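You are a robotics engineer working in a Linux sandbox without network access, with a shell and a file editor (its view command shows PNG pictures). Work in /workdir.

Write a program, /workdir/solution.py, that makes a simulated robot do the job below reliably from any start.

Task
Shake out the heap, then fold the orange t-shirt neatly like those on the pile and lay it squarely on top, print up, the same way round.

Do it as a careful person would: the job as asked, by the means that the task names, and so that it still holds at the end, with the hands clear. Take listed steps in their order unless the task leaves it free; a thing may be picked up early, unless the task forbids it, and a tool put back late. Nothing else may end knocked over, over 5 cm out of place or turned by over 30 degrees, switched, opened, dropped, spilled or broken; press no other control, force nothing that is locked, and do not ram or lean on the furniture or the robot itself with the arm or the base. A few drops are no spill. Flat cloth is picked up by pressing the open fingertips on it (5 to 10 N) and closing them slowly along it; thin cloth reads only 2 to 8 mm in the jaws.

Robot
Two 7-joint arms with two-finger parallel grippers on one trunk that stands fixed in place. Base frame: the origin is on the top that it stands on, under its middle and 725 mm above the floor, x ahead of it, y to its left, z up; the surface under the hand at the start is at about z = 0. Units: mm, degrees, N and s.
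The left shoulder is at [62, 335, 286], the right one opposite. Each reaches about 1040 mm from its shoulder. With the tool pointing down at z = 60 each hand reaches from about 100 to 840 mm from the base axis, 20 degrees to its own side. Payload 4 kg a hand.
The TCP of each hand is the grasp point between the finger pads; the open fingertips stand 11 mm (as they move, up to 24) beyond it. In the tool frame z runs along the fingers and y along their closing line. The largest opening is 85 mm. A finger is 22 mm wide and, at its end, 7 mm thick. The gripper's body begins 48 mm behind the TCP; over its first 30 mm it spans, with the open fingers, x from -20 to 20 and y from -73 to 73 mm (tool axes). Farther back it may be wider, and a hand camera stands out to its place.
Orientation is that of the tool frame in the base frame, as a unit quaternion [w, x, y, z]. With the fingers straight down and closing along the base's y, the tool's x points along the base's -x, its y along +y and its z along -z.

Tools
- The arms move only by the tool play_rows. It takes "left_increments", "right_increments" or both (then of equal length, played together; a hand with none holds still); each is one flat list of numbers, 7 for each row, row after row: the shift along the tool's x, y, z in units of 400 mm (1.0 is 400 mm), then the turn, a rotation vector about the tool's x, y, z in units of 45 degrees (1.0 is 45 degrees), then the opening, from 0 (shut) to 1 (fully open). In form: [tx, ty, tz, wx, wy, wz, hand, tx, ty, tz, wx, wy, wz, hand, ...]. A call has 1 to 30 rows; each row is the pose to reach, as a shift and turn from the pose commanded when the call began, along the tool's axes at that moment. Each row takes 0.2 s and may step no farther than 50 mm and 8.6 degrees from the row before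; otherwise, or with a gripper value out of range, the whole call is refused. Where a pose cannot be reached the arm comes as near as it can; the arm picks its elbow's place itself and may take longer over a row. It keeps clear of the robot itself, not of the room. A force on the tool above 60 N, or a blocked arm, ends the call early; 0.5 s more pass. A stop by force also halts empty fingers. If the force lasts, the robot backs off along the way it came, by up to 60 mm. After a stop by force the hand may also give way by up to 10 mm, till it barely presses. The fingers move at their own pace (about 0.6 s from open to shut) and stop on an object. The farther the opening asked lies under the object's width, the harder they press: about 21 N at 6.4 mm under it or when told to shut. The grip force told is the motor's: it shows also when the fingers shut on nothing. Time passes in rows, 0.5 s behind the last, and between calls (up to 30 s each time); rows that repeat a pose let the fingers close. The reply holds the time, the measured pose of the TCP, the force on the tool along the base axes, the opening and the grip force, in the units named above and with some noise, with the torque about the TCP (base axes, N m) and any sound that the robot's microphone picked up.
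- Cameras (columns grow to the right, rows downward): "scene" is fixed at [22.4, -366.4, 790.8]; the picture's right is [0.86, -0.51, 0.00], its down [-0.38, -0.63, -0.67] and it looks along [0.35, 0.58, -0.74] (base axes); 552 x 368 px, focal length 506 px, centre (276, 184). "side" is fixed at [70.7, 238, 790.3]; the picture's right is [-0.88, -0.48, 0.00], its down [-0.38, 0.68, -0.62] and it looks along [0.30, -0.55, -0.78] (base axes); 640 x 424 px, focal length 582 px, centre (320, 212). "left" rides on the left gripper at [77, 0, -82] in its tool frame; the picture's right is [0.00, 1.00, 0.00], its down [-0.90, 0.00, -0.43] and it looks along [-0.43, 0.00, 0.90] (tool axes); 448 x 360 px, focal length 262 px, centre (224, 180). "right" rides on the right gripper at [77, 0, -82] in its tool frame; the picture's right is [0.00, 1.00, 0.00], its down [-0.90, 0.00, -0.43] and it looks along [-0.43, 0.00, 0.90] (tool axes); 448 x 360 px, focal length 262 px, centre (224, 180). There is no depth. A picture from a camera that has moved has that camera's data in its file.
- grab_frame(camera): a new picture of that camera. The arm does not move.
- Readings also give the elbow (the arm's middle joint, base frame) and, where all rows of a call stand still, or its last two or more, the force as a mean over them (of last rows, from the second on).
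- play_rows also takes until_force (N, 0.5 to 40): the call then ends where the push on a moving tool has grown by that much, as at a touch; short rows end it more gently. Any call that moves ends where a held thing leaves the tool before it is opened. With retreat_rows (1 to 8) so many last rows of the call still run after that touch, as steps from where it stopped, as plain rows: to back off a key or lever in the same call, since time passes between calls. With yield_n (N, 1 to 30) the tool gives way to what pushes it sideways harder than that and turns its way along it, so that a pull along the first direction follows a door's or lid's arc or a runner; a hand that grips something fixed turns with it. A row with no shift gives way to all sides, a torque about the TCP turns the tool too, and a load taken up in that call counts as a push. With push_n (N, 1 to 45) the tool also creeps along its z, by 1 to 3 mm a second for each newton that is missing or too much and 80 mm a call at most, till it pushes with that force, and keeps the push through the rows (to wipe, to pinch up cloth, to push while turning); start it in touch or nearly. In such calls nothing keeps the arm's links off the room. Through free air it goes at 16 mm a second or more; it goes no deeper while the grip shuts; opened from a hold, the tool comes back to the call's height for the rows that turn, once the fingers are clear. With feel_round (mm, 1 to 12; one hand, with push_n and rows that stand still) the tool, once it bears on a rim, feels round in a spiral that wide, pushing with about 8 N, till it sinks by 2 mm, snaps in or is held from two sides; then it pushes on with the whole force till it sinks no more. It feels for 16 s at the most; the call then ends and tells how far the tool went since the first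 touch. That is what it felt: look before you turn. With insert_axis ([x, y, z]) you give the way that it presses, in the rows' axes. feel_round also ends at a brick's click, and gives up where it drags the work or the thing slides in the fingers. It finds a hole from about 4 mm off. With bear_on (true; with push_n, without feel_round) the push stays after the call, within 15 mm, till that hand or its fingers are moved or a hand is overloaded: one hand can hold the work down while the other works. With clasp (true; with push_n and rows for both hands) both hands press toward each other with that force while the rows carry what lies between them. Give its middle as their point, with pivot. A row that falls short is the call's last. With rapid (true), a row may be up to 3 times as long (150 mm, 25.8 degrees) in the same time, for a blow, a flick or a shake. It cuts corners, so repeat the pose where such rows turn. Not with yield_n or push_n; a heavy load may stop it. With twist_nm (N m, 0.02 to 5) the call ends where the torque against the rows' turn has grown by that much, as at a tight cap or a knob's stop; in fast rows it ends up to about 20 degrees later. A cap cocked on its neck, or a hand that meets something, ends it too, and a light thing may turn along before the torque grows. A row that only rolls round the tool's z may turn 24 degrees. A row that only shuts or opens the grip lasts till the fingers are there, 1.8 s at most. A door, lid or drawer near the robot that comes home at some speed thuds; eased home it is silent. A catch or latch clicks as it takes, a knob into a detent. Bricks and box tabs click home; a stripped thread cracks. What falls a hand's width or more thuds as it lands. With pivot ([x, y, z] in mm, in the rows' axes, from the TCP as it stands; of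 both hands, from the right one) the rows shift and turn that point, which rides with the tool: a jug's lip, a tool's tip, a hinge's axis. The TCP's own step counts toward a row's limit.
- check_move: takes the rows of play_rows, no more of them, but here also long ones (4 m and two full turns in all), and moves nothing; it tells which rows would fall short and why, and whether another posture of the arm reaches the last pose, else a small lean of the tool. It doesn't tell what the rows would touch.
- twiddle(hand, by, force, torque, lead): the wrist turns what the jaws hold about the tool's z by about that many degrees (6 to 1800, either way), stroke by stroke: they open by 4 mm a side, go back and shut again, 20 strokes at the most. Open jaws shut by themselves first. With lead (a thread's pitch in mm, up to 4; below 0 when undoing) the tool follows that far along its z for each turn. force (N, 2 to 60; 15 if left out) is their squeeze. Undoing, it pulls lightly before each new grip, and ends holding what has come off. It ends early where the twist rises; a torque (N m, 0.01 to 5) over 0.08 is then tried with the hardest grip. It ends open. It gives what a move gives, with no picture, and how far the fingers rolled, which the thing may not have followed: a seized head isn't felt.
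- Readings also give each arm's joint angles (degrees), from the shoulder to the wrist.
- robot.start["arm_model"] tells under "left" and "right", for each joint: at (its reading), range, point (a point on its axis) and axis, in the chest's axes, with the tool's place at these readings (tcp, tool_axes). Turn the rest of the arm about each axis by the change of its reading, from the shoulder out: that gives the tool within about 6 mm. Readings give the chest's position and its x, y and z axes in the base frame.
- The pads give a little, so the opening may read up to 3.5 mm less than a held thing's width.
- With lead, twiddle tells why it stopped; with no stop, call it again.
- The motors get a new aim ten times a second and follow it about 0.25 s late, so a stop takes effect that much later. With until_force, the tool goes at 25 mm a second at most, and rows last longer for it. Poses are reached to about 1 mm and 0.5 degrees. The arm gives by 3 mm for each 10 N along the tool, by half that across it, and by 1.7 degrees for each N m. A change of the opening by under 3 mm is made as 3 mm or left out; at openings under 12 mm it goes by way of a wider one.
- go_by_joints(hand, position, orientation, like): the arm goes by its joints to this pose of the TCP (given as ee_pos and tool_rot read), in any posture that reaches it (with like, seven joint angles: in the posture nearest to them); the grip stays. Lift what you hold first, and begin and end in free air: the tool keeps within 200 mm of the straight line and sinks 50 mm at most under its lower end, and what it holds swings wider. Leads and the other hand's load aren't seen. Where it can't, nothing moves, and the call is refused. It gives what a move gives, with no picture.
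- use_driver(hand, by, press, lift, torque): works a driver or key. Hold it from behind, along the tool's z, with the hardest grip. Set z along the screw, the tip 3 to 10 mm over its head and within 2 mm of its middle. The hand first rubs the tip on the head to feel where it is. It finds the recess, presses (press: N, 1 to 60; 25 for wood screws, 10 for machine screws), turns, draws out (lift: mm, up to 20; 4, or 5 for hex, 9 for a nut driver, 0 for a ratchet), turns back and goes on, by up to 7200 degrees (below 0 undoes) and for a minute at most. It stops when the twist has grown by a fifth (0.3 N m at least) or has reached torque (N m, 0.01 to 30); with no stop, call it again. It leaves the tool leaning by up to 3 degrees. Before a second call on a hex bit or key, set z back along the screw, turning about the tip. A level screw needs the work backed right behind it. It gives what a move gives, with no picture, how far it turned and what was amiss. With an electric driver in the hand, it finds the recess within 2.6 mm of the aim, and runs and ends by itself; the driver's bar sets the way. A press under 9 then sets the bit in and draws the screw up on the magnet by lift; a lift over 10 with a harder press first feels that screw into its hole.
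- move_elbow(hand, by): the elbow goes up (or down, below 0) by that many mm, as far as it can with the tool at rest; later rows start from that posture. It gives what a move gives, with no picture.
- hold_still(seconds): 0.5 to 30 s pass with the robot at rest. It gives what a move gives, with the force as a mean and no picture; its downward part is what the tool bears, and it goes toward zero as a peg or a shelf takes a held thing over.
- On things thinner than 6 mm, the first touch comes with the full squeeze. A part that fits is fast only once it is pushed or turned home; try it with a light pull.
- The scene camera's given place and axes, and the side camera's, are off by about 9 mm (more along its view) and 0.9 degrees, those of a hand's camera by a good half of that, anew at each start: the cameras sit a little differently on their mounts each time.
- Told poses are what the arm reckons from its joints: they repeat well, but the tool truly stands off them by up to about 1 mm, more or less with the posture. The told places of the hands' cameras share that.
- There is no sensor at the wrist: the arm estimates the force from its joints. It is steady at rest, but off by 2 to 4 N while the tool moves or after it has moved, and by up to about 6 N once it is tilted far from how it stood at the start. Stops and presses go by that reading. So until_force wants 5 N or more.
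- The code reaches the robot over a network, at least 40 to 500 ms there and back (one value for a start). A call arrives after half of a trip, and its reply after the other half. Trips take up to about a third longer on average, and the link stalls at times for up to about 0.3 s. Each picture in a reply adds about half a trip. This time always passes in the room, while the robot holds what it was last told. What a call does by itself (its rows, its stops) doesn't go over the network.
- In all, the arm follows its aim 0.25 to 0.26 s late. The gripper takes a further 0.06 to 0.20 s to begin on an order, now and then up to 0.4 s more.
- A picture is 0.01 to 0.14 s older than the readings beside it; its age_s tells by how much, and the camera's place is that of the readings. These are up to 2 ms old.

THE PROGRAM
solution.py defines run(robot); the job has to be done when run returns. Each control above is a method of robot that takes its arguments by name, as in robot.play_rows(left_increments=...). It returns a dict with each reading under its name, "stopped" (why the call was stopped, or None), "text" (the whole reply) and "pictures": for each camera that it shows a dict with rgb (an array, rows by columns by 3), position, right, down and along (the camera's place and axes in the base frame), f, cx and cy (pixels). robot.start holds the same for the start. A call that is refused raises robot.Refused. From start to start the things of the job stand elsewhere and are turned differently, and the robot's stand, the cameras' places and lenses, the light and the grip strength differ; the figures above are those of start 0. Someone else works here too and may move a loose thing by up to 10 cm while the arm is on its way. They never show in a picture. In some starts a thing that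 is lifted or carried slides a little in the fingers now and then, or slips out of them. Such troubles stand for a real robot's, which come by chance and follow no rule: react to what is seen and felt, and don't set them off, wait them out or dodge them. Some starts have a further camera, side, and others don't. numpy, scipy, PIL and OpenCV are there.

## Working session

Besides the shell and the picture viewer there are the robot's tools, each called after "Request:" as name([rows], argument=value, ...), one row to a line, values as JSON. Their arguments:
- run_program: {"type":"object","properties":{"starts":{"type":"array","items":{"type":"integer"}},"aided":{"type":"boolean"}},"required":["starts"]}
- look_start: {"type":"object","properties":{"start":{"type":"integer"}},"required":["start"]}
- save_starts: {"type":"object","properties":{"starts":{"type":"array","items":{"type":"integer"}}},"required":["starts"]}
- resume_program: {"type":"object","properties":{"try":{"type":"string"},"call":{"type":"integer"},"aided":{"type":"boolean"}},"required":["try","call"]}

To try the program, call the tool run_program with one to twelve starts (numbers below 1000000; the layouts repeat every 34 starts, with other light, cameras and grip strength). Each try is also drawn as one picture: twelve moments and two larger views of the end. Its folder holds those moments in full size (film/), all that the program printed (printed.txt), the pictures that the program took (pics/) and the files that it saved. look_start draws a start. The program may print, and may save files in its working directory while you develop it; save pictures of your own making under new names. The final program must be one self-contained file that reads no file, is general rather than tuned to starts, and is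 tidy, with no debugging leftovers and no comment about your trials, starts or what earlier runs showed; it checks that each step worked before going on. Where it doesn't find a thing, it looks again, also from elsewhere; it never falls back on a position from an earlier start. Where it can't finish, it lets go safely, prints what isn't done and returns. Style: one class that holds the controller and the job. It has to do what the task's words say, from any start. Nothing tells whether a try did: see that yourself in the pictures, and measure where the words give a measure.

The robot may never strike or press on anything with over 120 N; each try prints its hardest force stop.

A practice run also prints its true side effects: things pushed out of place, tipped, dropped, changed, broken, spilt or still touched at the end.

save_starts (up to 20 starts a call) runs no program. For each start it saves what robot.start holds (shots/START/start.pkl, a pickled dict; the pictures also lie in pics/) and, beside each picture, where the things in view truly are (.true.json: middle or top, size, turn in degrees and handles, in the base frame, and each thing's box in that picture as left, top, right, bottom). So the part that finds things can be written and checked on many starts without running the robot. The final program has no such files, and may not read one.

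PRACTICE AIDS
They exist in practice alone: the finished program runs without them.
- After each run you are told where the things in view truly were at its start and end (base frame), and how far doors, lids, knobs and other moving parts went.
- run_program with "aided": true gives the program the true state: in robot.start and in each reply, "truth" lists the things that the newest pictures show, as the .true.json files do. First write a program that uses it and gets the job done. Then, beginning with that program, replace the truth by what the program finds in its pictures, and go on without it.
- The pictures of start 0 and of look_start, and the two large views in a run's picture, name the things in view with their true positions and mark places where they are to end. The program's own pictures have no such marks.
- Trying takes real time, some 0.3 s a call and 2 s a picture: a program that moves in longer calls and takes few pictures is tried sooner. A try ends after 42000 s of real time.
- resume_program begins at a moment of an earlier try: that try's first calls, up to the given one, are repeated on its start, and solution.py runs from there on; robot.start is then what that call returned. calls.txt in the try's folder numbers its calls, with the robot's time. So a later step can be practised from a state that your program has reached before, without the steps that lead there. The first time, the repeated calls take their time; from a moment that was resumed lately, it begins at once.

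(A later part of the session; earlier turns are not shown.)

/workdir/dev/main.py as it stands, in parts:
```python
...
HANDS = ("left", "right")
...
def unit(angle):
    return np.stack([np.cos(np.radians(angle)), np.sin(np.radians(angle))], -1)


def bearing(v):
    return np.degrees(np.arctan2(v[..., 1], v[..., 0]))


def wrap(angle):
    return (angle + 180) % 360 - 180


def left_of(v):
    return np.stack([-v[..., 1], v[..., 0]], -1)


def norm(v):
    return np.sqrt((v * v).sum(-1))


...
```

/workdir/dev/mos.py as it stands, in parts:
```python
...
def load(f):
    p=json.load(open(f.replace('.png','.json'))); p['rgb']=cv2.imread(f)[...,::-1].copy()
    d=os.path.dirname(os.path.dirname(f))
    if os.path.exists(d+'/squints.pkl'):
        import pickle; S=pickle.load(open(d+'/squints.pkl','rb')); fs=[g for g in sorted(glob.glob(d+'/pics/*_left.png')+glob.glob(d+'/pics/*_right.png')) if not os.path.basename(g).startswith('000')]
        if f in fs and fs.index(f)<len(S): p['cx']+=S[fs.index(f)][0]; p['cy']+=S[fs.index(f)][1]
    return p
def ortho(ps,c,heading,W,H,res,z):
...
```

```bash
cd /workdir; sed -n 38,66p dev/main_015.py; grep -n "def carry_paths" -A32 dev/main_015.py; grep -n "def fold_up" -A14 dev/main_015.py; cat dev/wrap.py; cat dev/variants0.py; cat dev/sum.sh; cat dev/build.sh
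```

```text
# How a hand may stand during a gesture: least, most and best value and the cost of a degree off it, for
# the half turn of the hand, its yaw, and its pitch and lean at the pinch, aloft and at the release.
FOLDING = np.array([(0, 1, 0.5, 0), (-25, 25, 0, 0.15), (-35, 35, 0, 0.06), (-3, 2, 0, 0.5), (-50, 50, 0, 0.02),
                    (-40, 45, 5, 0.02), (-45, 45, 0, 0.05), (-25, 45, 30, 0.08)]).T
HANGING = np.array([(0, 1, 0.5, 0), (-25, 25, 0, 0.15), (-35, 35, 0, 0.06), (-3, 2, 0, 0.5), (-60, 60, 0, 0.03),
                    (-65, 65, 0, 0.02), (-45, 45, 0, 0.04), (-45, 45, 20, 0.04)]).T
CARRYING = np.array([(0, 1, 0.5, 0), (-20, 20, 0, 0.15), (-30, 30, 0, 0.1), (-3, 2, 0, 0.5), (-80, 80, 0, 0.015),
                     (-70, 70, 10, 0.015), (-55, 55, 0, 0.05), (-45, 55, 25, 0.06)]).T

CUFF_INSET, CUFF_SPAN, CUFF_DRAG = 24, 420, 50
HEM_DRAG, DIP = 55, 290
INSET, FOLD_LIFT, OVERSHOOT, EDGE_TIP, PRESS = 26, 0.9, 10, 3, 8
HEM_WIDTH, SHOULDER_WIDTH = 0.9, 0.9
HALF_INSET, HALF_TIP, LONGER, ROLL = 28, 6, 0, False
CARRY_INSET, CARRY_TIP, CARRY_DRAG, CARRY_LANDING, CARRY_TAUT, CARRY_IN = 30, 10, 45, 16, 4, 4


def unit(angle):
    return np.stack([np.cos(np.radians(angle)), np.sin(np.radians(angle))], -1)


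def bearing(v):
    return np.degrees(np.arctan2(v[..., 1], v[..., 0]))


def wrap(angle):
    return (angle + 180) % 360 - 180

818:    def carry_paths(self, end, corners, length, inset, level):
819-        """The folded shirt is lifted by the corners of its fold, turned over and laid on the pile, its collar first."""
820-        hang, top = length - corners[:, 1].mean() - inset / 2, length + CARRY_DRAG
821-        goal = (world(self.pile, (0, -length / 2)), end[1] + wrap(self.pile[1] + 180 - end[1]))
822-        pivot = self.shoulder[self.carrier(self.pile[0])][:2]
823-        a, b = world(end, (0, 0.8 * hang)) - pivot, world(goal, (0, -top)) - pivot
824-        frames = [(pivot + (norm(a) + t * (norm(b) - norm(a))) * unit(bearing(a) + t * wrap(bearing(b) - bearing(a))),
825-                   end[1] + t * (goal[1] - end[1])) for t in (0, 0.25, 0.5, 0.75)]
826-        paths = []
827-        for corner, side in zip(corners, (-1, 1)):
828-            x, last = corner[0] + side * CARRY_TAUT, corner[1] + inset / 2
829-            pick = self.laid_out(end, [self.edge_grip(corner, inset, CARRY_TIP), (x, 0.3 * hang, 0.5 * hang, 0, 0.25)])
830-            swing = [self.laid_out(frame, [(x, 0, hang + level + 30, 0, 0.6 + 0.1 * k)]) for k, frame in enumerate(frames)]
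831-            lay = self.laid_out(goal, [(x, -y, z + level, 0, stage) for y, z, stage in (
832-                (top, hang + 15, 1), (top - 10, hang - 8, 1), (top - 0.45 * (top - last), 0.6 * hang, 1.4),
833-                (last + 0.17 * hang, 0.28 * hang, 1.85), (last, CARRY_LANDING, 2))])
834-            paths.append(np.concatenate([pick, *swing, lay]))
835-        return paths
836-
837-    # ---- where to fold
838-
839-    def pattern(self):
840-        """Points round the flat shirt, in its own frame."""
841-        half = np.concatenate([np.linspace(a, b, 8, endpoint=False) for a, b in zip(PATTERN, PATTERN[1:])]) * self.pile_size
842-        return np.r_[half, half * [-1, 1]]
843-
844-    def side_line(self, frame, side):
845-        """The frame whose x axis is a side fold, heading for the shirt's middle."""
846-        ends = np.array([(side * HEM_WIDTH / 2, 0), (side * SHOULDER_WIDTH / 2, 1.8)]) * self.pile_size
847-        return world(frame, ends[0]), frame[1] + bearing(ends[1] - ends[0]) + 90 * (side - 1)
848-
849-    def relay_cost(self, hem, frame, flip=False, edges=None):
850-        edges = np.array([(-0.74, 0), (0.74, 0)]) * self.pile_size if edges is None else edges
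1098:    def fold_up(self, frame, rest):
1099-        """Folds the lower end of the shirt up, so that this length is left."""
1100-        for attempt in range(4):
1101-            y = local(frame, self.cloth)[:, 1]
1102-            if np.ptp(y) < rest + 50:
1103-                return
1104-            corners = self.corners(frame)
1105-            ends = np.c_[corners[:, 0] - corners[:, 0].mean(), 2 * (y.max() - rest - 12) - corners[:, 1]]
1106-            self.turn_over([list(zip(world(frame, corners), world(frame, ends)))], HALF_INSET, HALF_TIP, 20, attempt)
1107-        raise RuntimeError("the last fold doesn't stay")
1108-
1109-    def stack(self, frame):
1110-        """Lays the folded shirt on the pile."""
1111-        self.study_pile(self.pile[0])
1112-        level = self.feel_pile()


# ======== DEV
import re, os, time, traceback, sys, pickle
STATE = 'opening wall space mat sill things clutter pile pile_size pile_top pile_height pile_print cloth print_up squint'.split()
VARIANTS = {}; RESUME = None
def run(robot):
    mock = hasattr(type(robot), 'mock')
    st = robot.mock if mock else int((re.findall(r'start(\d+)', os.getcwd()) or [0])[0])
    out = sys.stdout if mock else open('log.txt', 'w'); t0 = time.time()
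    globals().update(VARIANTS.get(st, {})); globals().update(VARIANTS.get('all', {}))
    resumed = not mock and robot.start['time'] > 1
    if resumed: robot.start.setdefault('arm_model', pickle.load(open(f'/workdir/shots/{st}/start.pkl', 'rb'))['arm_model'])
    job = ShirtFolder(robot); truth = {}; calls = []
    class Spy:
        Refused = robot.Refused
        def __getattr__(self, name):
            def call(**k):
                r = getattr(robot, name)(**k); calls.append((name, k, {a: b for a, b in r.items() if a not in ('pictures', 'arm_model')})); return r
            return call
    if not mock: job.robot = Spy()
    def say(*a): print(f"[{time.time()-t0:4.0f} {job.now['time']:5.1f}]", *a, file=out, flush=True)
    say(st, VARIANTS.get(st))
    def R(x):
        if isinstance(x, dict): return {k: R(v) for k, v in x.items()}
        if isinstance(x, (tuple, list)): return [R(v) for v in x]
        if isinstance(x, np.ndarray): return np.round(x).astype(int).tolist() if x.size < 12 else '..'
        return round(float(x)) if isinstance(x, (float, np.floating)) else x
    def spy(name, show):
        f = getattr(job, name)
        def g(*a, **k):
            r = f(*a, **k); s = show(r, *a, **k)
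            if s is not None: say(name, s)
            return r
        setattr(job, name, g)
    grab = robot.grab_frame; shots = []; squints = []
    def picture(hand):
        r = grab(camera=hand); shots.append(hand)
        for t in r.get('truth') or []:
            if t['name'] == 'orange t-shirt' or t['name'].startswith('folded') and t['centre'][2] > 28: truth[t['name'][0]] = t
        p = r['pictures'][hand]; squints.append(job.squint[hand].tolist())
        return job.corrected(hand, p) if not mock else dict(p, cx=p['cx'] + job.squint[hand][0], cy=p['cy'] + job.squint[hand][1])
    job.picture = picture
    W = lambda: [job.now[h + '_grip_width'] for h in HANDS]
    def T():
        t = truth.get('o'); return '' if t is None else f"T own{R([c[:2] for c in t['own_corners']])} neck{R(t['neck'])} open{t['lies_open']} top{t['top_z']}"
    def note(r, rows, **k):
        l = [x[:150] for x in job.now['text'].split('\n') if 'stopped' in x or 'reach' in x or 'leant' in x or 'sound' in x.lower() or 'thud' in x]
        return l or None
    spy('play', note)
    spy('swing', lambda r, h, q: (h, r, R(np.abs(job.joints(h) - q).max())))
    spy('route', lambda r, e, d: None if len(r) < 3 and job.route_margin(r) > 16 else ([''.join(h[0] for h in l) for l in r], R(job.route_margin(r))))
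    route = job.route
    def guarded(ends, d):
        try: return route(ends, d)
        except RuntimeError:
            say('STUCK', [(h, R(job.joints(h)), R(q), R(job.ease(h, job.joints(h))[0]), R(job.ease(h, q)[0])) for h, q in ends.items()])
            pickle.dump(({k: v for k, v in job.now.items() if k != 'pictures'}, ends, job.arm, {k: v for k, v in vars(job).items() if k in STATE}), open(f'stuck{st}.pkl', 'wb')); raise
    job.route = guarded
    spy('study_pile', lambda r, n: (R(job.pile), R(job.pile_size), R(job.pile_height), 'T', 'f' in truth and (truth['f']['centre'], truth['f']['yaw'] + 90)))
    spy('survey', lambda r: ('wall', R(job.wall[0] @ unit(job.wall[1])), R(job.wall[1])))
    spy('choose_place', lambda r, hd, o, c: (R(world(r, o.mean(0))), R(r[1]), 'room', R(lookup(job.space, world(r, o)).min()), R(list(c(r))), 'n', 0))
    def tilt(p, e): return f'l{p[4:6] @ e:.0f}p{abs(p[4:6] @ left_of(e)):.0f}'
    def shut():
        c = [c for c in calls[-2:] if 'push_n' in c[1]]
        return [(c[0][2][h + '_grip_width'], round(c[0][2][h + '_ee_pos'][2])) for h in HANDS] if c else None
    spy('pinch', lambda r, plan, want, edges, *a, **k: (r, 'want', R(want), shut(), {h[0]: (R(e[0]), tilt(plan[h][2], e[1]), R(norm(plan[h][-3, 4:6]))) for h, e in edges.items()}, len(calls)))
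    spy('try_holds', lambda r: [h[:2] for h in job.usable_holds])
    spy('feel_pile', lambda r: R(job.pile_height))
    spy('nip_deeper', lambda r, plan, edges, flip: (list(edges), r, W()))
    spy('plan_carry', lambda r, f, c, rough=False: None if rough else (R(r[1]), r[-1].end, r[-1].margins, 'size', R(np.ptp(local(f, c), axis=0))))
    spy('lies_neatly', lambda r: r)
    spy('take_back', lambda r, p: '')
    spy('calibrate', lambda r, h, m: (h, np.round(job.squint[h], 1).tolist()))
    spy('collar_shows', lambda r, *a: None if r else 'no')
    spy('edge_is_there', lambda r, *a: None if r else a[0] + ' NO')
    spy('shake', lambda r, h: (W(), 'span', R(norm(job.pose('left')[:3] - job.pose('right')[:3]))))
    spy('lay', lambda r, *a, **k: None if r else 'LOST')
    def seen(r, *a):
        np.save(f'cloth{len(shots)}.npy', job.cloth.astype('f4')) if not mock else None
        if not mock: pickle.dump({k: v for k, v in vars(job).items() if k in STATE}, open(f'state{len(calls)}.pkl', 'wb'))
        return f"#{len(shots)} c{len(calls)} area {len(job.cloth) * CELL ** 2 / 1000:.0f} print {job.print_up} " + T()
    spy('see_shirt', seen)
    spy('find_hem', lambda r: str(R(r)))
    spy('align', lambda r, f, **k: [[R(r[0][0]), round(float(r[0][1]), 1)], R(r[1])])
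    spy('is_oblong', lambda r: None if r else 'NO')
    spy('deepen', lambda r, *a: '')
    spy('lies_flat', lambda r, *a: r)
    spy('fold_side', lambda r, *a: r)
    def charted(r, p):
        if not mock or os.environ.get('CHART'): cv2.imwrite(f'space{st}.png', np.clip(128 + job.space * 2, 0, 255).astype('u1')[::-1, ::-1])
    spy('chart_table', charted)
    def film(tag):
        for cam in ('scene', 'side'):
            try: cv2.imwrite(f'shot_{tag}_{cam}.png', grab(camera=cam)['pictures'][cam]['rgb'][..., ::-1])
            except Exception: pass
    job.film = film
    extra(job, say, spy, truth, R, T)
    if resumed:
        vars(job).update(pickle.load(open('/workdir/runs/' + RESUME['state'], 'rb'))); job.work = lambda: RESUME['go'](job)
    try:
        job.run()
    except Exception:
        say(traceback.format_exc()[-900:]); print('crash')
    if not mock: pickle.dump(squints, open('squints.pkl', 'wb')); pickle.dump(calls, open('calls.pkl', 'wb'))
    say('end', T(), truth.get('o', {}).get('corners'))
def extra(job, say, spy, truth, R, T):
    if hasattr(type(job.robot), 'mock'):
        from why import why
        p = job.pinch
        def pinch(plan, want, *a, **k):
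            if want > 6: say('why', why(job, plan))
            return p(plan, want, *a, **k)
        job.pinch = pinch
if os.environ.get('V'): VARIANTS['all'] = eval('dict(' + os.environ['V'] + ')')
#!/bin/bash
b=$1; shift
for s in "$@"; do echo -n "== $s $(tail -1 /workdir/runs/${b}_start$s/log.txt | cut -c1-13): "; grep -E "choose_place|pinch \(False|flat False|LOST|NO|play|nip_deeper|STUCK|collar|feel|study|align|plan_carry|deepen|hem None" /workdir/runs/${b}_start$s/log.txt | grep -v "see_shirt\|force on the tool changed" | sed -E "s/^\[[^]]*\] //; s/, 'T', False//; s/, 'n', 0//; s/plan_carry \(([0-9]+), .*(\([^()]*(\([^()]*\))?[^()]*\))\], 'size'/carry \1 \2/; s/, /,/g; s/'//g; s/choose_place/cp/; s/study_pile/sp/; s/edge_is_there/edge/; s/pinch \(False.*/pinchF/; s/\[\[\[/[/; s/[][]+/ /g" | cut -c1-110 | tr '\n' ';'; echo; done
#!/bin/bash
cd /workdir; cat dev/main.py dev/wrap.py dev/variants.py > solution.py
```

```bash
cd /workdir; cat dev/ends.py; cat dev/fin.py; ls runs | sed 's/_start.*//' | sort | uniq -c; ls runs/015_start12; for b in 016 019 020; do for d in runs/${b}_start*; do echo "$d $(head -1 $d/log.txt | cut -c14-200)"; done; done
```

```text
# ends.py out batch starts : the strip, the packet before each carry and the look after it
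import sys,re,glob,os,cv2,numpy as np,pickle
sys.path.insert(0,'/workdir/dev')
from mos import load,ortho
out,batch=sys.argv[1:3]; RES=float(os.environ.get('RES',1.3)); cols=[]
for st in sys.argv[3:]:
    d=f'/workdir/runs/{batch}_start{st}' if ':' not in st else '/workdir/runs/%s_start%s'%tuple(st.split(':')); log=open(d+'/log.txt').read().split('\n')
    fs=[f for f in sorted(glob.glob(d+'/pics/*_left.png')+glob.glob(d+'/pics/*_right.png')) if not os.path.basename(f).startswith('000')]
    C=pickle.load(open(d+'/calls.pkl','rb')); k=0; done=0
    for i,l in enumerate(log):
        if m:=re.search(r'see_shirt #(\d+)',l): k=int(m[1])
        if m:=re.search(r'align \[\[\[.*?\], (.*?)\]',l): hd=float(m[1])
        if m:=re.search(r"study_pile \(\[\[(.*?), (.*?)\], (.*?)\]",l): pile=list(map(float,m.groups())); sp=i
        if 'pinch (True' in l and k and any('plan_carry' in x for x in log[sp:i]) and not any('see_shirt' in x for x in log[sp:i]) and not any('pinch' in x for x in log[sp:i]):
            c=np.load(f'{d}/cloth{k}.npy'); a=ortho([load(f) for f in fs[k-2:k]],(c.min(0)+c.max(0))/2,hd,300,320,RES,15)
            b=np.zeros_like(a)
            for f in fs[k+3:k+6]:
                p=load(f); r=np.r_[pile[:2],48]-np.array(p['position']); w=r@p['along']
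                if abs(r@p['right']/w)<.15 and np.hypot(*r[:2])<110 and p['position'][2]>300 and (int(os.path.basename(f)[:3])>int(os.path.basename(fs[k])[:3])+12): b=ortho([p],pile[:2],pile[2],300,320,RES,64); break
            im=np.vstack([a,b]); cv2.putText(im,st+' '+re.search(r"\[\((.*?),.*?\((.*?),",l).expand(r'\1 \2'),(3,14),0,.45,(0,255,255),1); cols.append(im)
n=int(os.environ.get('N',7))
while len(cols)%n and len(cols)>n: cols.append(np.zeros_like(cols[0]))
cv2.imwrite(out,np.vstack([np.hstack(cols[i:i+n]) for i in range(0,len(cols),n)])[...,::-1],[cv2.IMWRITE_JPEG_QUALITY,90])
# fin.py out batch starts : the last hand picture of each run, enlarged
import sys,glob,cv2,numpy as np,re,os
sys.path.insert(0,'/workdir/dev')
from mos import load,ortho
ims=[]
for st in sys.argv[3:]:
    d=f'/workdir/runs/{sys.argv[2]}_start{st}'; log=open(d+'/log.txt').read()
    fs=[f for f in sorted(glob.glob(d+'/pics/*_left.png')+glob.glob(d+'/pics/*_right.png'))]
    m=re.findall(r"study_pile \(\[\[(.*?), (.*?)\], (.*?)\]",log)[-1]
    im=ortho([load(fs[-1])],(float(m[0]),float(m[1])),float(m[2]),300,320,float(os.environ.get('RES',0.9)),66); cv2.putText(im,st,(3,14),0,.5,(0,255,255),1); ims.append(im)
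n=min(6,len(ims))
while len(ims)%n: ims.append(np.zeros_like(ims[0]))
cv2.imwrite(sys.argv[1],np.vstack([np.hstack(ims[i:i+n]) for i in range(0,len(ims),n)])[...,::-1],[cv2.IMWRITE_JPEG_QUALITY,90])
      1 002
      1 004
      3 005
      8 006
     12 007
     12 008
     12 009
      1 010
      1 011
     12 012
     12 013
      1 014
     12 015
     12 016
     12 019
     12 020
calls.pkl
calls.txt
cloth14.npy
cloth18.npy
cloth22.npy
cloth26.npy
cloth30.npy
cloth6.npy
film
film.png
log.txt
pics
printed.txt
solution.py
space12.png
squints.pkl
state25.pkl
state36.pkl
state46.pkl
state5.pkl
state56.pkl
state67.pkl
runs/016_start136 136 None
runs/016_start137 137 None
runs/016_start138 138 None
runs/016_start139 139 None
runs/016_start141 141 {'HEM_WIDTH': 0.95, 'SHOULDER_WIDTH': 0.93}
runs/016_start143 143 None
runs/016_start151 151 None
runs/016_start157 157 None
runs/016_start158 158 {'HEM_WIDTH': 0.9, 'SHOULDER_WIDTH': 0.94}
runs/016_start159 159 None
runs/016_start161 161 None
runs/016_start168 168 None
runs/019_start170 170 {'FOLD_DRAG': 45}
runs/019_start171 171 None
runs/019_start172 172 None
runs/019_start173 173 {'HOLDS': [(140, None, 0), (-140, None, 0)]}
runs/019_start174 174 {'HOLDS': [(40, None, 0), (-40, None, 0)]}
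runs/019_start176 176 {'HOLDS': [(0, None, 0)], 'FOLD_DRAG': 50}
runs/019_start181 181 {'CARRYING': array([[ 0.0e+00, -2.0e+01, -3.0e+01, -3.0e+00, -8.0e+01, -7.0e+01,
runs/019_start182 182 {'CARRYING': array([[ 0.0e+00, -2.0e+01, -3.0e+01, -3.0e+00, -8.0e+01, -7.0e+01,
runs/019_start183 183 {'HOLDS': [(0, None, 0)]}
runs/019_start185 185 {'HEM_SHORT': 22, 'DEEPER': 4}
runs/019_start195 195 None
runs/019_start202 202 {'FOLD_DRAG': 10, 'HEM_SHORT': 22}
runs/020_start207 207 {'ONE_HANDED': Hold(end=180, margins=None, inset=30, tip=10, drag=55, widths=(1.0, 1.0), cost=110)}
runs/020_start208 208 None
runs/020_start213 213 None
runs/020_start214 214 None
runs/020_start215 215 None
runs/020_start218 218 None
runs/020_start221 221 {'RECOVER': 1}
runs/020_start223 223 None
runs/020_start226 226 None
runs/020_start231 231 {'RECOVER': 1}
runs/020_start234 234 {'HOLDS': []}
runs/020_start235 235 None
```

```bash
cd /workdir; cat > dev/tilts.py <<'E'
# tilts.py batch:start ... : what the hands did in the last carry
import sys,pickle,numpy as np
sys.path.insert(0,'/workdir/dev')
from main import *
for a in sys.argv[1:]:
    b,s=a.split(':'); C=pickle.load(open(f'/workdir/runs/{b}_start{s}/calls.pkl','rb'))
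    ks=[i for i,c in enumerate(C) if 'push_n' in c[1]]; k=ks[-1]
    out=[]; 
    rows={h:[] for h in HANDS}; j=k+1
    while j<len(C) and C[j][0]=='play_rows' and C[j][1].get('left_increments',C[j][1].get('right_increments'))[6]<0.05:
        prev=C[j-1][2]
        for h in HANDS:
            inc=C[j][1].get(h+'_increments')
            if inc is None: continue
            inc=np.reshape(inc,(-1,7)); R0=Rotation.from_quat(np.roll(prev[h+'_tool_rot'],-1))
            for r in inc:
                R1=(R0*Rotation.from_rotvec(r[3:6]*45,degrees=True)).as_matrix(); p=np.array(prev[h+'_ee_pos'])+R0.apply(r[:3]*400)
                rows[h].append((p+24*R1[:,2],R1))
        j+=1
    if not rows['left'] or not rows['right']: print(a,'one'); continue
    L=np.array([r[0] for r in rows['left']]); Rr=np.array([r[0] for r in rows['right']]); n=len(L)
    top=np.where(L[:,2]>L[:,2].max()-25)[0]
    s=f"{a} n{n} t{C[j-1][2]['time']-C[k][2]['time']:.1f} w{[C[k][2][h+'_grip_width'] for h in HANDS]} span{norm(L[0]-Rr[0]):.0f} turn{wrap(bearing(L[-1]-Rr[-1])-bearing(L[0]-Rr[0])):.0f}"
    for h in HANDS:
        s+=' '+h[0]+':'
        for i in (0,top[0],top[-1],n-1):
            u=unit(bearing(L[i]-Rr[i])); z=rows[h][i][1][:,2]; y=rows[h][i][1][:,1]
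            fw=np.sign((L[-1]-L[top[-1]])[:2]@left_of(unit(bearing(L[-1]-Rr[-1]))))*left_of(u)
            s+=f"(l{np.degrees(np.arctan2(z[:2]@fw,-z[2])):.0f} p{np.degrees(np.arcsin(z[:2]@u))*(1 if h=='left' else -1):.0f} y{np.degrees(np.arcsin(y[:2]@u)):.0f})"
    print(s)
E
python3 dev/tilts.py 015:{11,12,16,18,20,28,29,33} 016:{136,137,138,139,141,143,151,157,158,159,161,168} 019:171 020:207 020:226; cat dev/mos.py | head -30
```

```text
015:11 n40 t9.9 w[3.2, 4.8] span138 turn72 l:(l12 p-14 y4)(l36 p-8 y2)(l59 p-3 y1)(l38 p-2 y-3) r:(l9 p-8 y2)(l11 p-4 y-1)(l18 p-2 y-1)(l-22 p-2 y-4)
015:12 n38 t9.2 w[4.7, 7.8] span139 turn38 l:(l7 p-3 y-2)(l-2 p-16 y-1)(l-4 p-27 y-1)(l23 p-30 y7) r:(l8 p-15 y-3)(l-6 p-6 y0)(l-10 p0 y0)(l-25 p2 y2)
015:16 n40 t9.5 w[6.0, 8.0] span149 turn71 l:(l8 p-9 y-1)(l13 p-8 y1)(l22 p-8 y1)(l14 p-18 y3) r:(l9 p-9 y-1)(l16 p-9 y-0)(l27 p-9 y-1)(l-25 p-2 y3)
015:18 n37 t9.0 w[6.0, 8.4] span143 turn51 l:(l7 p-2 y-1)(l0 p-15 y-0)(l1 p-25 y-0)(l4 p-16 y1) r:(l9 p-13 y-2)(l14 p-6 y-1)(l24 p-0 y-0)(l-25 p0 y0)
015:20 n37 t8.9 w[7.0, 5.1] span132 turn82 l:(l8 p-11 y1)(l8 p-27 y1)(l14 p-40 y4)(l34 p-2 y-2) r:(l9 p-14 y0)(l19 p-5 y-1)(l32 p1 y0)(l-24 p-2 y-1)
015:28 n37 t10.0 w[6.4, 7.2] span136 turn56 l:(l8 p-2 y1)(l9 p-12 y1)(l15 p-20 y2)(l21 p-10 y1) r:(l10 p-16 y-1)(l19 p-11 y-2)(l31 p-7 y-2)(l-26 p-3 y-1)
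015:29 n39 t9.7 w[6.8, 4.0] span151 turn-72 l:(l7 p-4 y0)(l2 p-7 y1)(l4 p-10 y1)(l14 p-13 y3) r:(l5 p-11 y-1)(l-21 p-8 y1)(l-36 p-6 y2)(l-24 p-1 y1)
015:33 n38 t8.9 w[7.3, 5.9] span141 turn46 l:(l12 p-2 y-0)(l-6 p-13 y1)(l-10 p-21 y-1)(l1 p-15 y3) r:(l13 p-16 y-3)(l6 p-14 y-1)(l9 p-12 y-1)(l-24 p0 y2)
016:136 n40 t9.4 w[6.0, 7.2] span139 turn71 l:(l10 p-15 y-0)(l13 p-25 y0)(l23 p-32 y3)(l28 p-3 y-3) r:(l10 p-9 y0)(l21 p-7 y-1)(l35 p-5 y-2)(l-25 p0 y-1)
016:137 one
016:138 n52 t17.4 w[6.3, 4.5] span183 turn-47 l:(l-6 p8 y2)(l-44 p-1 y0)(l-44 p-2 y0)(l14 p15 y-1) r:(l-7 p-7 y1)(l-52 p-10 y5)(l-52 p-11 y5)(l-5 p-0 y0)
# mos.py out cols cx cy heading W H res z  run:idx ...   (idx-th left/right pair of a run) ; up = heading
import sys,json,glob,cv2,numpy as np,os
def load(f):
    p=json.load(open(f.replace('.png','.json'))); p['rgb']=cv2.imread(f)[...,::-1].copy()
    d=os.path.dirname(os.path.dirname(f))
    if os.path.exists(d+'/squints.pkl'):
        import pickle; S=pickle.load(open(d+'/squints.pkl','rb')); fs=[g for g in sorted(glob.glob(d+'/pics/*_left.png')+glob.glob(d+'/pics/*_right.png')) if not os.path.basename(g).startswith('000')]
        if f in fs and fs.index(f)<len(S): p['cx']+=S[fs.index(f)][0]; p['cy']+=S[fs.index(f)][1]
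    return p
def ortho(ps,c,heading,W,H,res,z):
    e=np.array([np.cos(np.radians(heading)),np.sin(np.radians(heading))]); r=np.array([e[1],-e[0]])
    Y,X=np.meshgrid(np.arange(H/2,-H/2,-res),np.arange(-W/2,W/2,res),indexing='ij')
    Q=np.dstack([c[0]+X*r[0]+Y*e[0],c[1]+X*r[1]+Y*e[1],np.full(X.shape,z)]); out=np.zeros(X.shape+(3,),np.uint8); best=np.full(X.shape,-1e9)
    for p in ps:
        P=Q-p['position']; w=P@p['along']; u=P@p['right']/w*p['f']+p['cx']-.5; v=P@p['down']/w*p['f']+p['cy']-.5
        im=cv2.remap(p['rgb'],u.astype('f4'),v.astype('f4'),cv2.INTER_CUBIC); h,wd=p['rgb'].shape[:2]
        ok=(w>0)&(u>0)&(u<wd-1)&(v>0)&(v<h-1); sc=np.where(ok,-np.linalg.norm(P[...,:2],axis=-1)-1000*((v>205)&(wd<500)),-1e9)
        m=sc>best; out[m]=im[m]; best[m]=sc[m]
    for y in range(-int(H/2)//50*50,int(H/2)+1,50):
        for x in range(-int(W/2)//50*50,int(W/2)+1,50): cv2.circle(out,(int((x+W/2)/res),int((H/2-y)/res)),2 if x==0 and y==0 else 1,(0,0,255),-1)
    return out
def looks(run):
    fs=sorted(glob.glob(f'/workdir/runs/{run}/pics/*_left.png')+glob.glob(f'/workdir/runs/{run}/pics/*_right.png')); G=[]; last=-9
    for f in fs:
        k=int(os.path.basename(f)[:3])
        if k==0: continue
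        if k>last+1: G.append([])
        G[-1].append(f); last=k
    return G
if __name__=='__main__':Traceback (most recent call last):
  File "/workdir/dev/tilts.py", line 7, in <module>
    ks=[i for i,c in enumerate(C) if 'push_n' in c[1]]; k=ks[-1]
                                                          ~~^^^^
IndexError: list index out of range
```

```bash
cd /workdir; python3 dev/tilts.py 016:{141,143,151,157,158,159,161,168} 019:171 020:207 020:226 2>&1 | tail -12; ls runs/015_start12/pics | tail -12; grep -h "align\|see_shirt\|study" runs/015_start12/log.txt | cut -c1-150 | tail -6; RES=1.25 N=8 python3 dev/ends.py /tmp/a.jpg 015 11 12 16 18 20 28 29 33 016:136 016:141 016:143 016:151 016:158 016:161 019:171 020:207 020:226
```

```text
016:141 n45 t10.8 w[6.5, 6.0] span144 turn73 l:(l7 p-14 y-1)(l-6 p-10 y0)(l-9 p-7 y1)(l11 p-4 y0) r:(l10 p0 y0)(l17 p-4 y1)(l29 p-7 y2)(l37 p1 y1)
016:143 n47 t11.8 w[7.2, 6.5] span151 turn95 l:(l6 p7 y-17)(l-24 p26 y-20)(l-45 p37 y-25)(l-16 p27 y-17) r:(l14 p-12 y11)(l39 p12 y6)(l67 p25 y-5)(l29 p-5 y13)
016:151 n40 t9.5 w[4.9, 6.1] span142 turn-33 l:(l12 p-7 y1)(l44 p-25 y10)(l79 p-32 y23)(l49 p-27 y12) r:(l7 p-12 y-1)(l-6 p-4 y0)(l-10 p2 y-0)(l-25 p-0 y1)
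016:157 one
016:158 n40 t9.8 w[6.5, 4.8] span138 turn-68 l:(l7 p7 y2)(l7 p-23 y-0)(l14 p-45 y3)(l42 p-30 y5) r:(l6 p-21 y3)(l-6 p-11 y1)(l-10 p-3 y0)(l-26 p-3 y-4)
016:159 one
Traceback (most recent call last):
  File "/workdir/dev/tilts.py", line 7, in <module>
    ks=[i for i,c in enumerate(C) if 'push_n' in c[1]]; k=ks[-1]
                                                          ~~^^^^
IndexError: list index out of range
122_right.json
122_right.png
126_right.json
126_right.png
128_right.json
128_right.png
137_right.json
137_right.png
138_left.json
138_left.png
147_right.json
147_right.png
[3634 141.8] align [[[550, 44], 206], 423]
[4181 174.6] see_shirt #22 c46 area 104 print False T own[[489, 177], [543, 27], [235, -93], [213, 55]] neck[177, -138, 2] open0.68 top40.0
[4587 202.7] see_shirt #26 c56 area 73 print False T own[[553, 53], [547, 16], [238, -99], [289, -67]] neck[178, -138, 2] open0.48 top44.0
[4587 202.7] align [[[560, 43], 205], 432]
[5019 235.2] see_shirt #30 c67 area 38 print False T own[[197, -119], [208, -138], [237, -100], [276, -70]] neck[178, -140, 2] open0.26 top44.0
[5048 243.6] study_pile ([[451, -484], 58], [188, 228], 32, 'T', ([453.0, -484.0, 37.0], 58.0))
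```

View /tmp/a.jpg

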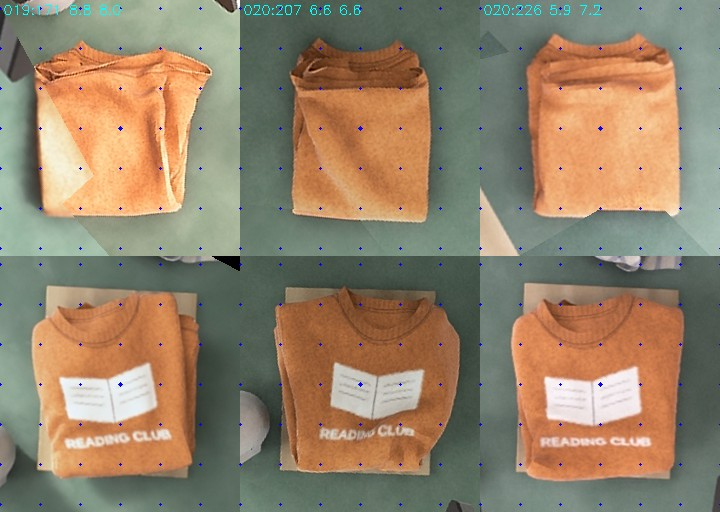

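```bash
cd /workdir; for s in 11 12 16 18 20 24 28 29 33; do tail -1 runs/015_start$s/log.txt | cut -c1-330; done; cat runs/015_start12/printed.txt | tail -5; cat dev/score.py | head -40; ls runs/020_start226 runs/020_start226/film; python3 - <<'E'
import json,glob
f=sorted(glob.glob('/workdir/shots/12/pics/*scene*.true.json'))[0]
for t in json.load(open(f)) if isinstance(json.load(open(f)),list) else json.load(open(f)).get('things',[]):
    if 'shirt' in t['name'] or 'folded' in t['name']: print(t)
E
```

```text
[6136 343.2] end T own[[332, -362], [447, -398], [399, -417], [423, -433]] neck[419, -364, 49] open0.28 top80.0 [[252.0, -529.0, 61.0], [403.0, -580.0, 62.0], [484.0, -384.0, 64.0], [316.0, -337.0, 48.0]]
[5831 281.1] end T own[[439, -389], [515, -437], [473, -432], [431, -468]] neck[502, -385, 49] open0.29 top84.0 [[324.0, -534.0, 62.0], [464.0, -613.0, 57.0], [585.0, -438.0, 56.0], [421.0, -350.0, 46.0]]
[5895 325.3] end T own[[373, -320], [494, -422], [354, -371], [447, -423]] neck[452, -344, 49] open0.28 top84.0 [[249.0, -461.0, 71.0], [386.0, -554.0, 67.0], [506.0, -388.0, 61.0], [368.0, -291.0, 61.0]]
[5608 261.8] end T own[[417, -361], [478, -423], [394, -430], [392, -401]] neck[458, -356, 49] open0.28 top82.0 [[341.0, -546.0, 68.0], [513.0, -438.0, 58.0], [384.0, -280.0, 53.0], [235.0, -419.0, 68.0]]
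[6379 329.4] end T own[[379, -326], [488, -403], [390, -349], [482, -436]] neck[448, -323, 49] open0.28 top83.0 [[290.0, -491.0, 70.0], [427.0, -550.0, 60.0], [532.0, -369.0, 68.0], [374.0, -292.0, 50.0]]
[6046 329.6] end T own[[278, -334], [405, -466], [330, -362], [356, -414]] neck[372, -330, 44] open0.34 top78.0 [[162.0, -464.0, 57.0], [298.0, -575.0, 72.0], [452.0, -417.0, 43.0], [298.0, -281.0, 44.0]]
[6150 337.6] end T own[[326, -327], [413, -380], [373, -401], [387, -435]] neck[376, -313, 49] open0.27 top83.0 [[208.0, -448.0, 67.0], [333.0, -542.0, 66.0], [460.0, -374.0, 53.0], [318.0, -276.0, 56.0]]
[6363 377.8] end T own[[358, -364], [460, -431], [392, -349], [433, -408]] neck[449, -337, 49] open0.32 top80.0 [[224.0, -459.0, 63.0], [358.0, -563.0, 55.0], [514.0, -404.0, 54.0], [365.0, -282.0, 50.0]]
[5886 326.9] end T own[[423, -342], [441, -415], [415, -337], [377, -401]] neck[457, -318, 49] open0.29 top84.0 [[350.0, -535.0, 73.0], [522.0, -413.0, 55.0], [409.0, -266.0, 46.0], [249.0, -409.0, 74.0]]
# score.py batch [starts]: the end state in the pile's true frame
import sys,glob,pickle,numpy as np,re,os,json
sys.path.insert(0,'/workdir/dev')
from main import local
sts=sys.argv[2:] or [d.split('start')[1] for d in sorted(glob.glob(f'/workdir/runs/{sys.argv[1]}_start*'))]
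for st in sts:
    d=f'/workdir/runs/{sys.argv[1]}_start{st}'; calls=pickle.load(open(d+'/calls.pkl','rb')); o=f=None
    for n,k,r in calls:
        for t in r.get('truth') or []:
            if t['name']=='orange t-shirt': o=t
            if t['name'].startswith('folded') and t['centre'][2]>28: f=t
    if o is None: continue
    F=(np.array(f['centre'][:2]),f['yaw']+90); L=lambda p:np.round(np.r_[local(F,np.array(p[:2])),p[2:]]).astype(int).tolist()
    if os.environ.get('RAW'): print(o,f)
    print(st,'corners',[L(c)[:2] for c in o['corners']],'own',[L(c) for c in o['own_corners']],'neck',L(o['neck']),'top',o['top_z'],'size',o.get('size'))
runs/020_start226:
calls.pkl
calls.txt
cloth16.npy
cloth20.npy
cloth24.npy
cloth28.npy
cloth31.npy
cloth35.npy
cloth8.npy
film
film.png
log.txt
pics
printed.txt
solution.py
space226.png
squints.pkl
state103.pkl
state17.pkl
state40.pkl
state52.pkl
state68.pkl
state79.pkl
state90.pkl

runs/020_start226/film:
00_0s.png
01_25s.png
02_42s.png
03_75s.png
04_105s.png
05_129s.png
06_173s.png
07_216s.png
08_253s.png
09_282s.png
10_333s.png
11_392s.png
{'name': 'orange t-shirt', 'centre': [460.0, -55.0, 32.0], 'corners': [[347.0, -53.0, 4.0], [554.0, -141.0, 8.0], [568.0, -52.0, 2.0], [353.0, 4.0, 3.0]], 'top_z': 111.0, 'own_corners': [[390.0, -94.0, 1.0], [452.0, -55.0, 1.0], [547.0, -123.0, 1.0], [377.0, -10.0, 1.0]], 'lies_open': 0.21, 'neck': [545.0, -40.0, 5.0], 'box': [266, 231, 340, 314]}
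{'name': 'folded orange t-shirt', 'centre': [453.0, -484.0, 37.0], 'size': [189.0, 229.0, 21.0], 'yaw': -32.0, 'tilt': 0, 'foot_top_z': [27.0, 48.0], 'box': [65, 311, 188, 368]}
{'name': 'folded orange t-shirt', 'centre': [450.0, -476.0, 16.0], 'size': [189.0, 229.0, 21.0], 'yaw': -35.0, 'tilt': 0, 'foot_top_z': [6.0, 27.0], 'box': [181, 317, 193, 368]}
{'name': 'shirt board', 'centre': [451.0, -477.0, 3.0], 'size': [220.0, 270.0, 6.0], 'yaw': -34.0, 'tilt': 0, 'foot_top_z': [0.0, 6.0], 'box': [62, 315, 207, 368]}
```

```bash
cd /workdir; python3 dev/score.py 015 11 12 16 18 20 24 28 29 33 | cut -c1-220; RES=1.25 python3 dev/fin.py /tmp/a.jpg 015 11 12 16 18 20 24 28 29 33; cat dev/stages.py
```

```text
11 corners [[-82, -112], [77, -111], [90, 101], [-84, 91]] own [[-61, 72, 53], [60, 76, 55], [20, 42, 64], [48, 35, 68]] neck [22, 99, 49] top 80.0 size None
12 corners [[-82, -110], [79, -103], [88, 109], [-97, 97]] own [[-61, 74, 53], [29, 73, 53], [-10, 55, 71], [-26, 2, 68]] neck [-10, 110, 49] top 84.0 size None
16 corners [[-83, -109], [82, -95], [71, 109], [-97, 98]] own [[-75, 78, 53], [83, 75, 63], [-58, 27, 65], [47, 45, 58]] neck [2, 109, 49] top 84.0 size None
18 corners [[83, -98], [97, 105], [-106, 93], [-82, -109]] own [[-22, 72, 57], [65, 85, 51], [21, 13, 73], [-4, 29, 53]] neck [-1, 109, 49] top 82.0 size None
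20 corners [[-84, -110], [65, -108], [88, 100], [-88, 106]] own [[-70, 77, 52], [61, 51, 63], [-50, 61, 63], [69, 19, 65]] neck [-8, 108, 49] top 83.0 size None
24 corners [[-88, -121], [87, -113], [96, 108], [-110, 106]] own [[-89, 53, 51], [93, 40, 64], [-32, 67, 57], [22, 46, 54]] neck [-22, 119, 44] top 78.0 size None
28 corners [[-88, -107], [69, -112], [76, 99], [-96, 97]] own [[-60, 60, 64], [41, 67, 52], [20, 27, 61], [51, 7, 59]] neck [-28, 100, 49] top 83.0 size None
29 corners [[-83, -129], [86, -114], [92, 109], [-101, 96]] own [[-50, 31, 53], [70, 52, 52], [-35, 66, 53], [35, 50, 49]] neck [-2, 113, 49] top 80.0 size None
33 corners [[88, -101], [72, 110], [-112, 89], [-72, -122]] own [[-40, 61, 49], [32, 39, 56], [-48, 57, 64], [-13, -8, 61]] neck [-43, 103, 49] top 84.0 size None
# stages.py out batch starts... : one row per start, a tile for every look at the shirt (turned to the shirt's last frame)
import sys,re,glob,os,json,cv2,numpy as np
sys.path.insert(0,'/workdir/dev')
from mos import load,ortho
out,batch=sys.argv[1:3]; rows=[]; RES=float(os.environ.get('RES',2.6)); SKIP=int(os.environ.get('SKIP',1)); W=int(os.environ.get('W',500))
for st in sys.argv[3:]:
    d=f'/workdir/runs/{batch}_start{st}'; text=open(d+'/log.txt').read(); log=text.split('\n')
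    fs=[f for f in sorted(glob.glob(d+'/pics/*_left.png')+glob.glob(d+'/pics/*_right.png')) if not os.path.basename(f).startswith('000')]
    ims=[]; hd=0; A=r'align \[\[\[.*?\], (.*?)\]'
    for i,l in enumerate(log):
        m=re.search(r'see_shirt #(\d+)',l)
        if m:
            k=int(m[1]); c=np.load(f'{d}/cloth{k}.npy'); a=re.search(A,' '.join(log[i+1:i+4]))
            if a: hd=float(a[1])
            im=ortho([load(f) for f in fs[k-2:k]],(c.min(0)+c.max(0))/2,hd,W,500,RES,8); cv2.putText(im,f'{st}#{k}',(3,14),0,.45,(0,255,255),1); ims.append(im)
    ims=ims[SKIP:]
    m=re.findall(r"study_pile \(\[\[(.*?), (.*?)\], (.*?)\]",text)
    if len(m)>1: ims.append(ortho([load(fs[-1])],(float(m[-1][0]),float(m[-1][1])),float(m[-1][2]),W,500,RES,60))
    rows.append(ims)
n=min(max(map(len,rows)),int(os.environ.get('N',9))); z=np.zeros_like(rows[0][0]); R=[]
for r in rows:
    for i in range(0,len(r),n): R.append(np.hstack((r[i:i+n]+[z]*n)[:n]))
cv2.imwrite(out,np.vstack(R)[...,::-1],[cv2.IMWRITE_JPEG_QUALITY,90])
```

View /tmp/a.jpg

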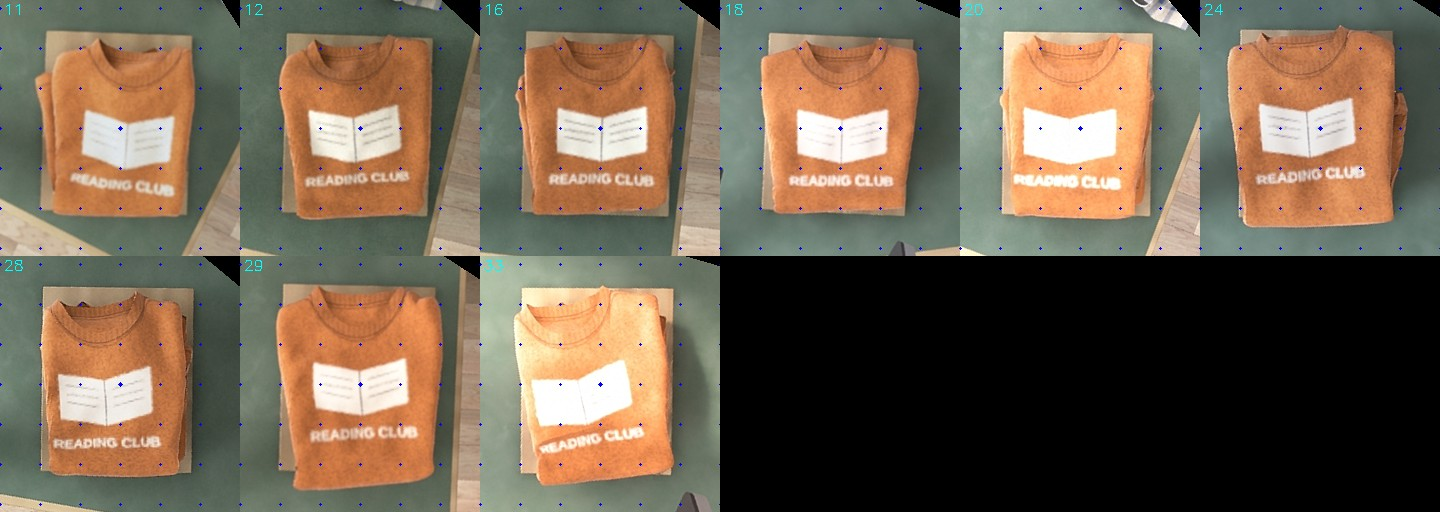

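```bash
cd /workdir; cat > dev/ends2.py <<'E'
import sys,re,glob,os,cv2,numpy as np,pickle
sys.path.insert(0,'/workdir/dev')
from mos import load,ortho
out=sys.argv[1]; RES=float(os.environ.get('RES',1.4)); cols=[]
for a in sys.argv[2:]:
    d='/workdir/runs/%s_start%s'%tuple(a.split(':')); log=open(d+'/log.txt').read()
    fs=[f for f in sorted(glob.glob(d+'/pics/*_left.png')+glob.glob(d+'/pics/*_right.png')) if not os.path.basename(f).startswith('000')]
    ks=[int(k) for k in re.findall(r'see_shirt #(\d+)',log)]; hd=float(re.findall(r'align \[\[\[.*?\], (.*?)\]',log)[-1])
    p=list(map(float,re.findall(r"study_pile \(\[\[(.*?), (.*?)\], (.*?)\]",log)[-1])); ims=[]
    for k,H in ((ks[-2],480),(ks[-1],280)):
        c=np.load(f'{d}/cloth{k}.npy'); ims.append(ortho([load(f) for f in fs[k-2:k]],(c.min(0)+c.max(0))/2,hd,260,H,RES,15)[:,::-1])
    ims.append(ortho([load(fs[-1])],p[:2],p[2],260,280,RES,64))
    im=np.ascontiguousarray(np.vstack(ims)); cv2.putText(im,a,(3,14),0,.45,(0,255,255),1); cols.append(im)
cv2.imwrite(out,np.hstack(cols)[...,::-1],[cv2.IMWRITE_JPEG_QUALITY,90])
E
python3 dev/ends2.py /tmp/a.jpg 015:{11,12,16,18,20,24,28,29,33}; python3 dev/ends2.py /tmp/b.jpg 016:{136,141,143,151,158} 019:171 020:207 020:226
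```

```text
(no output)
```

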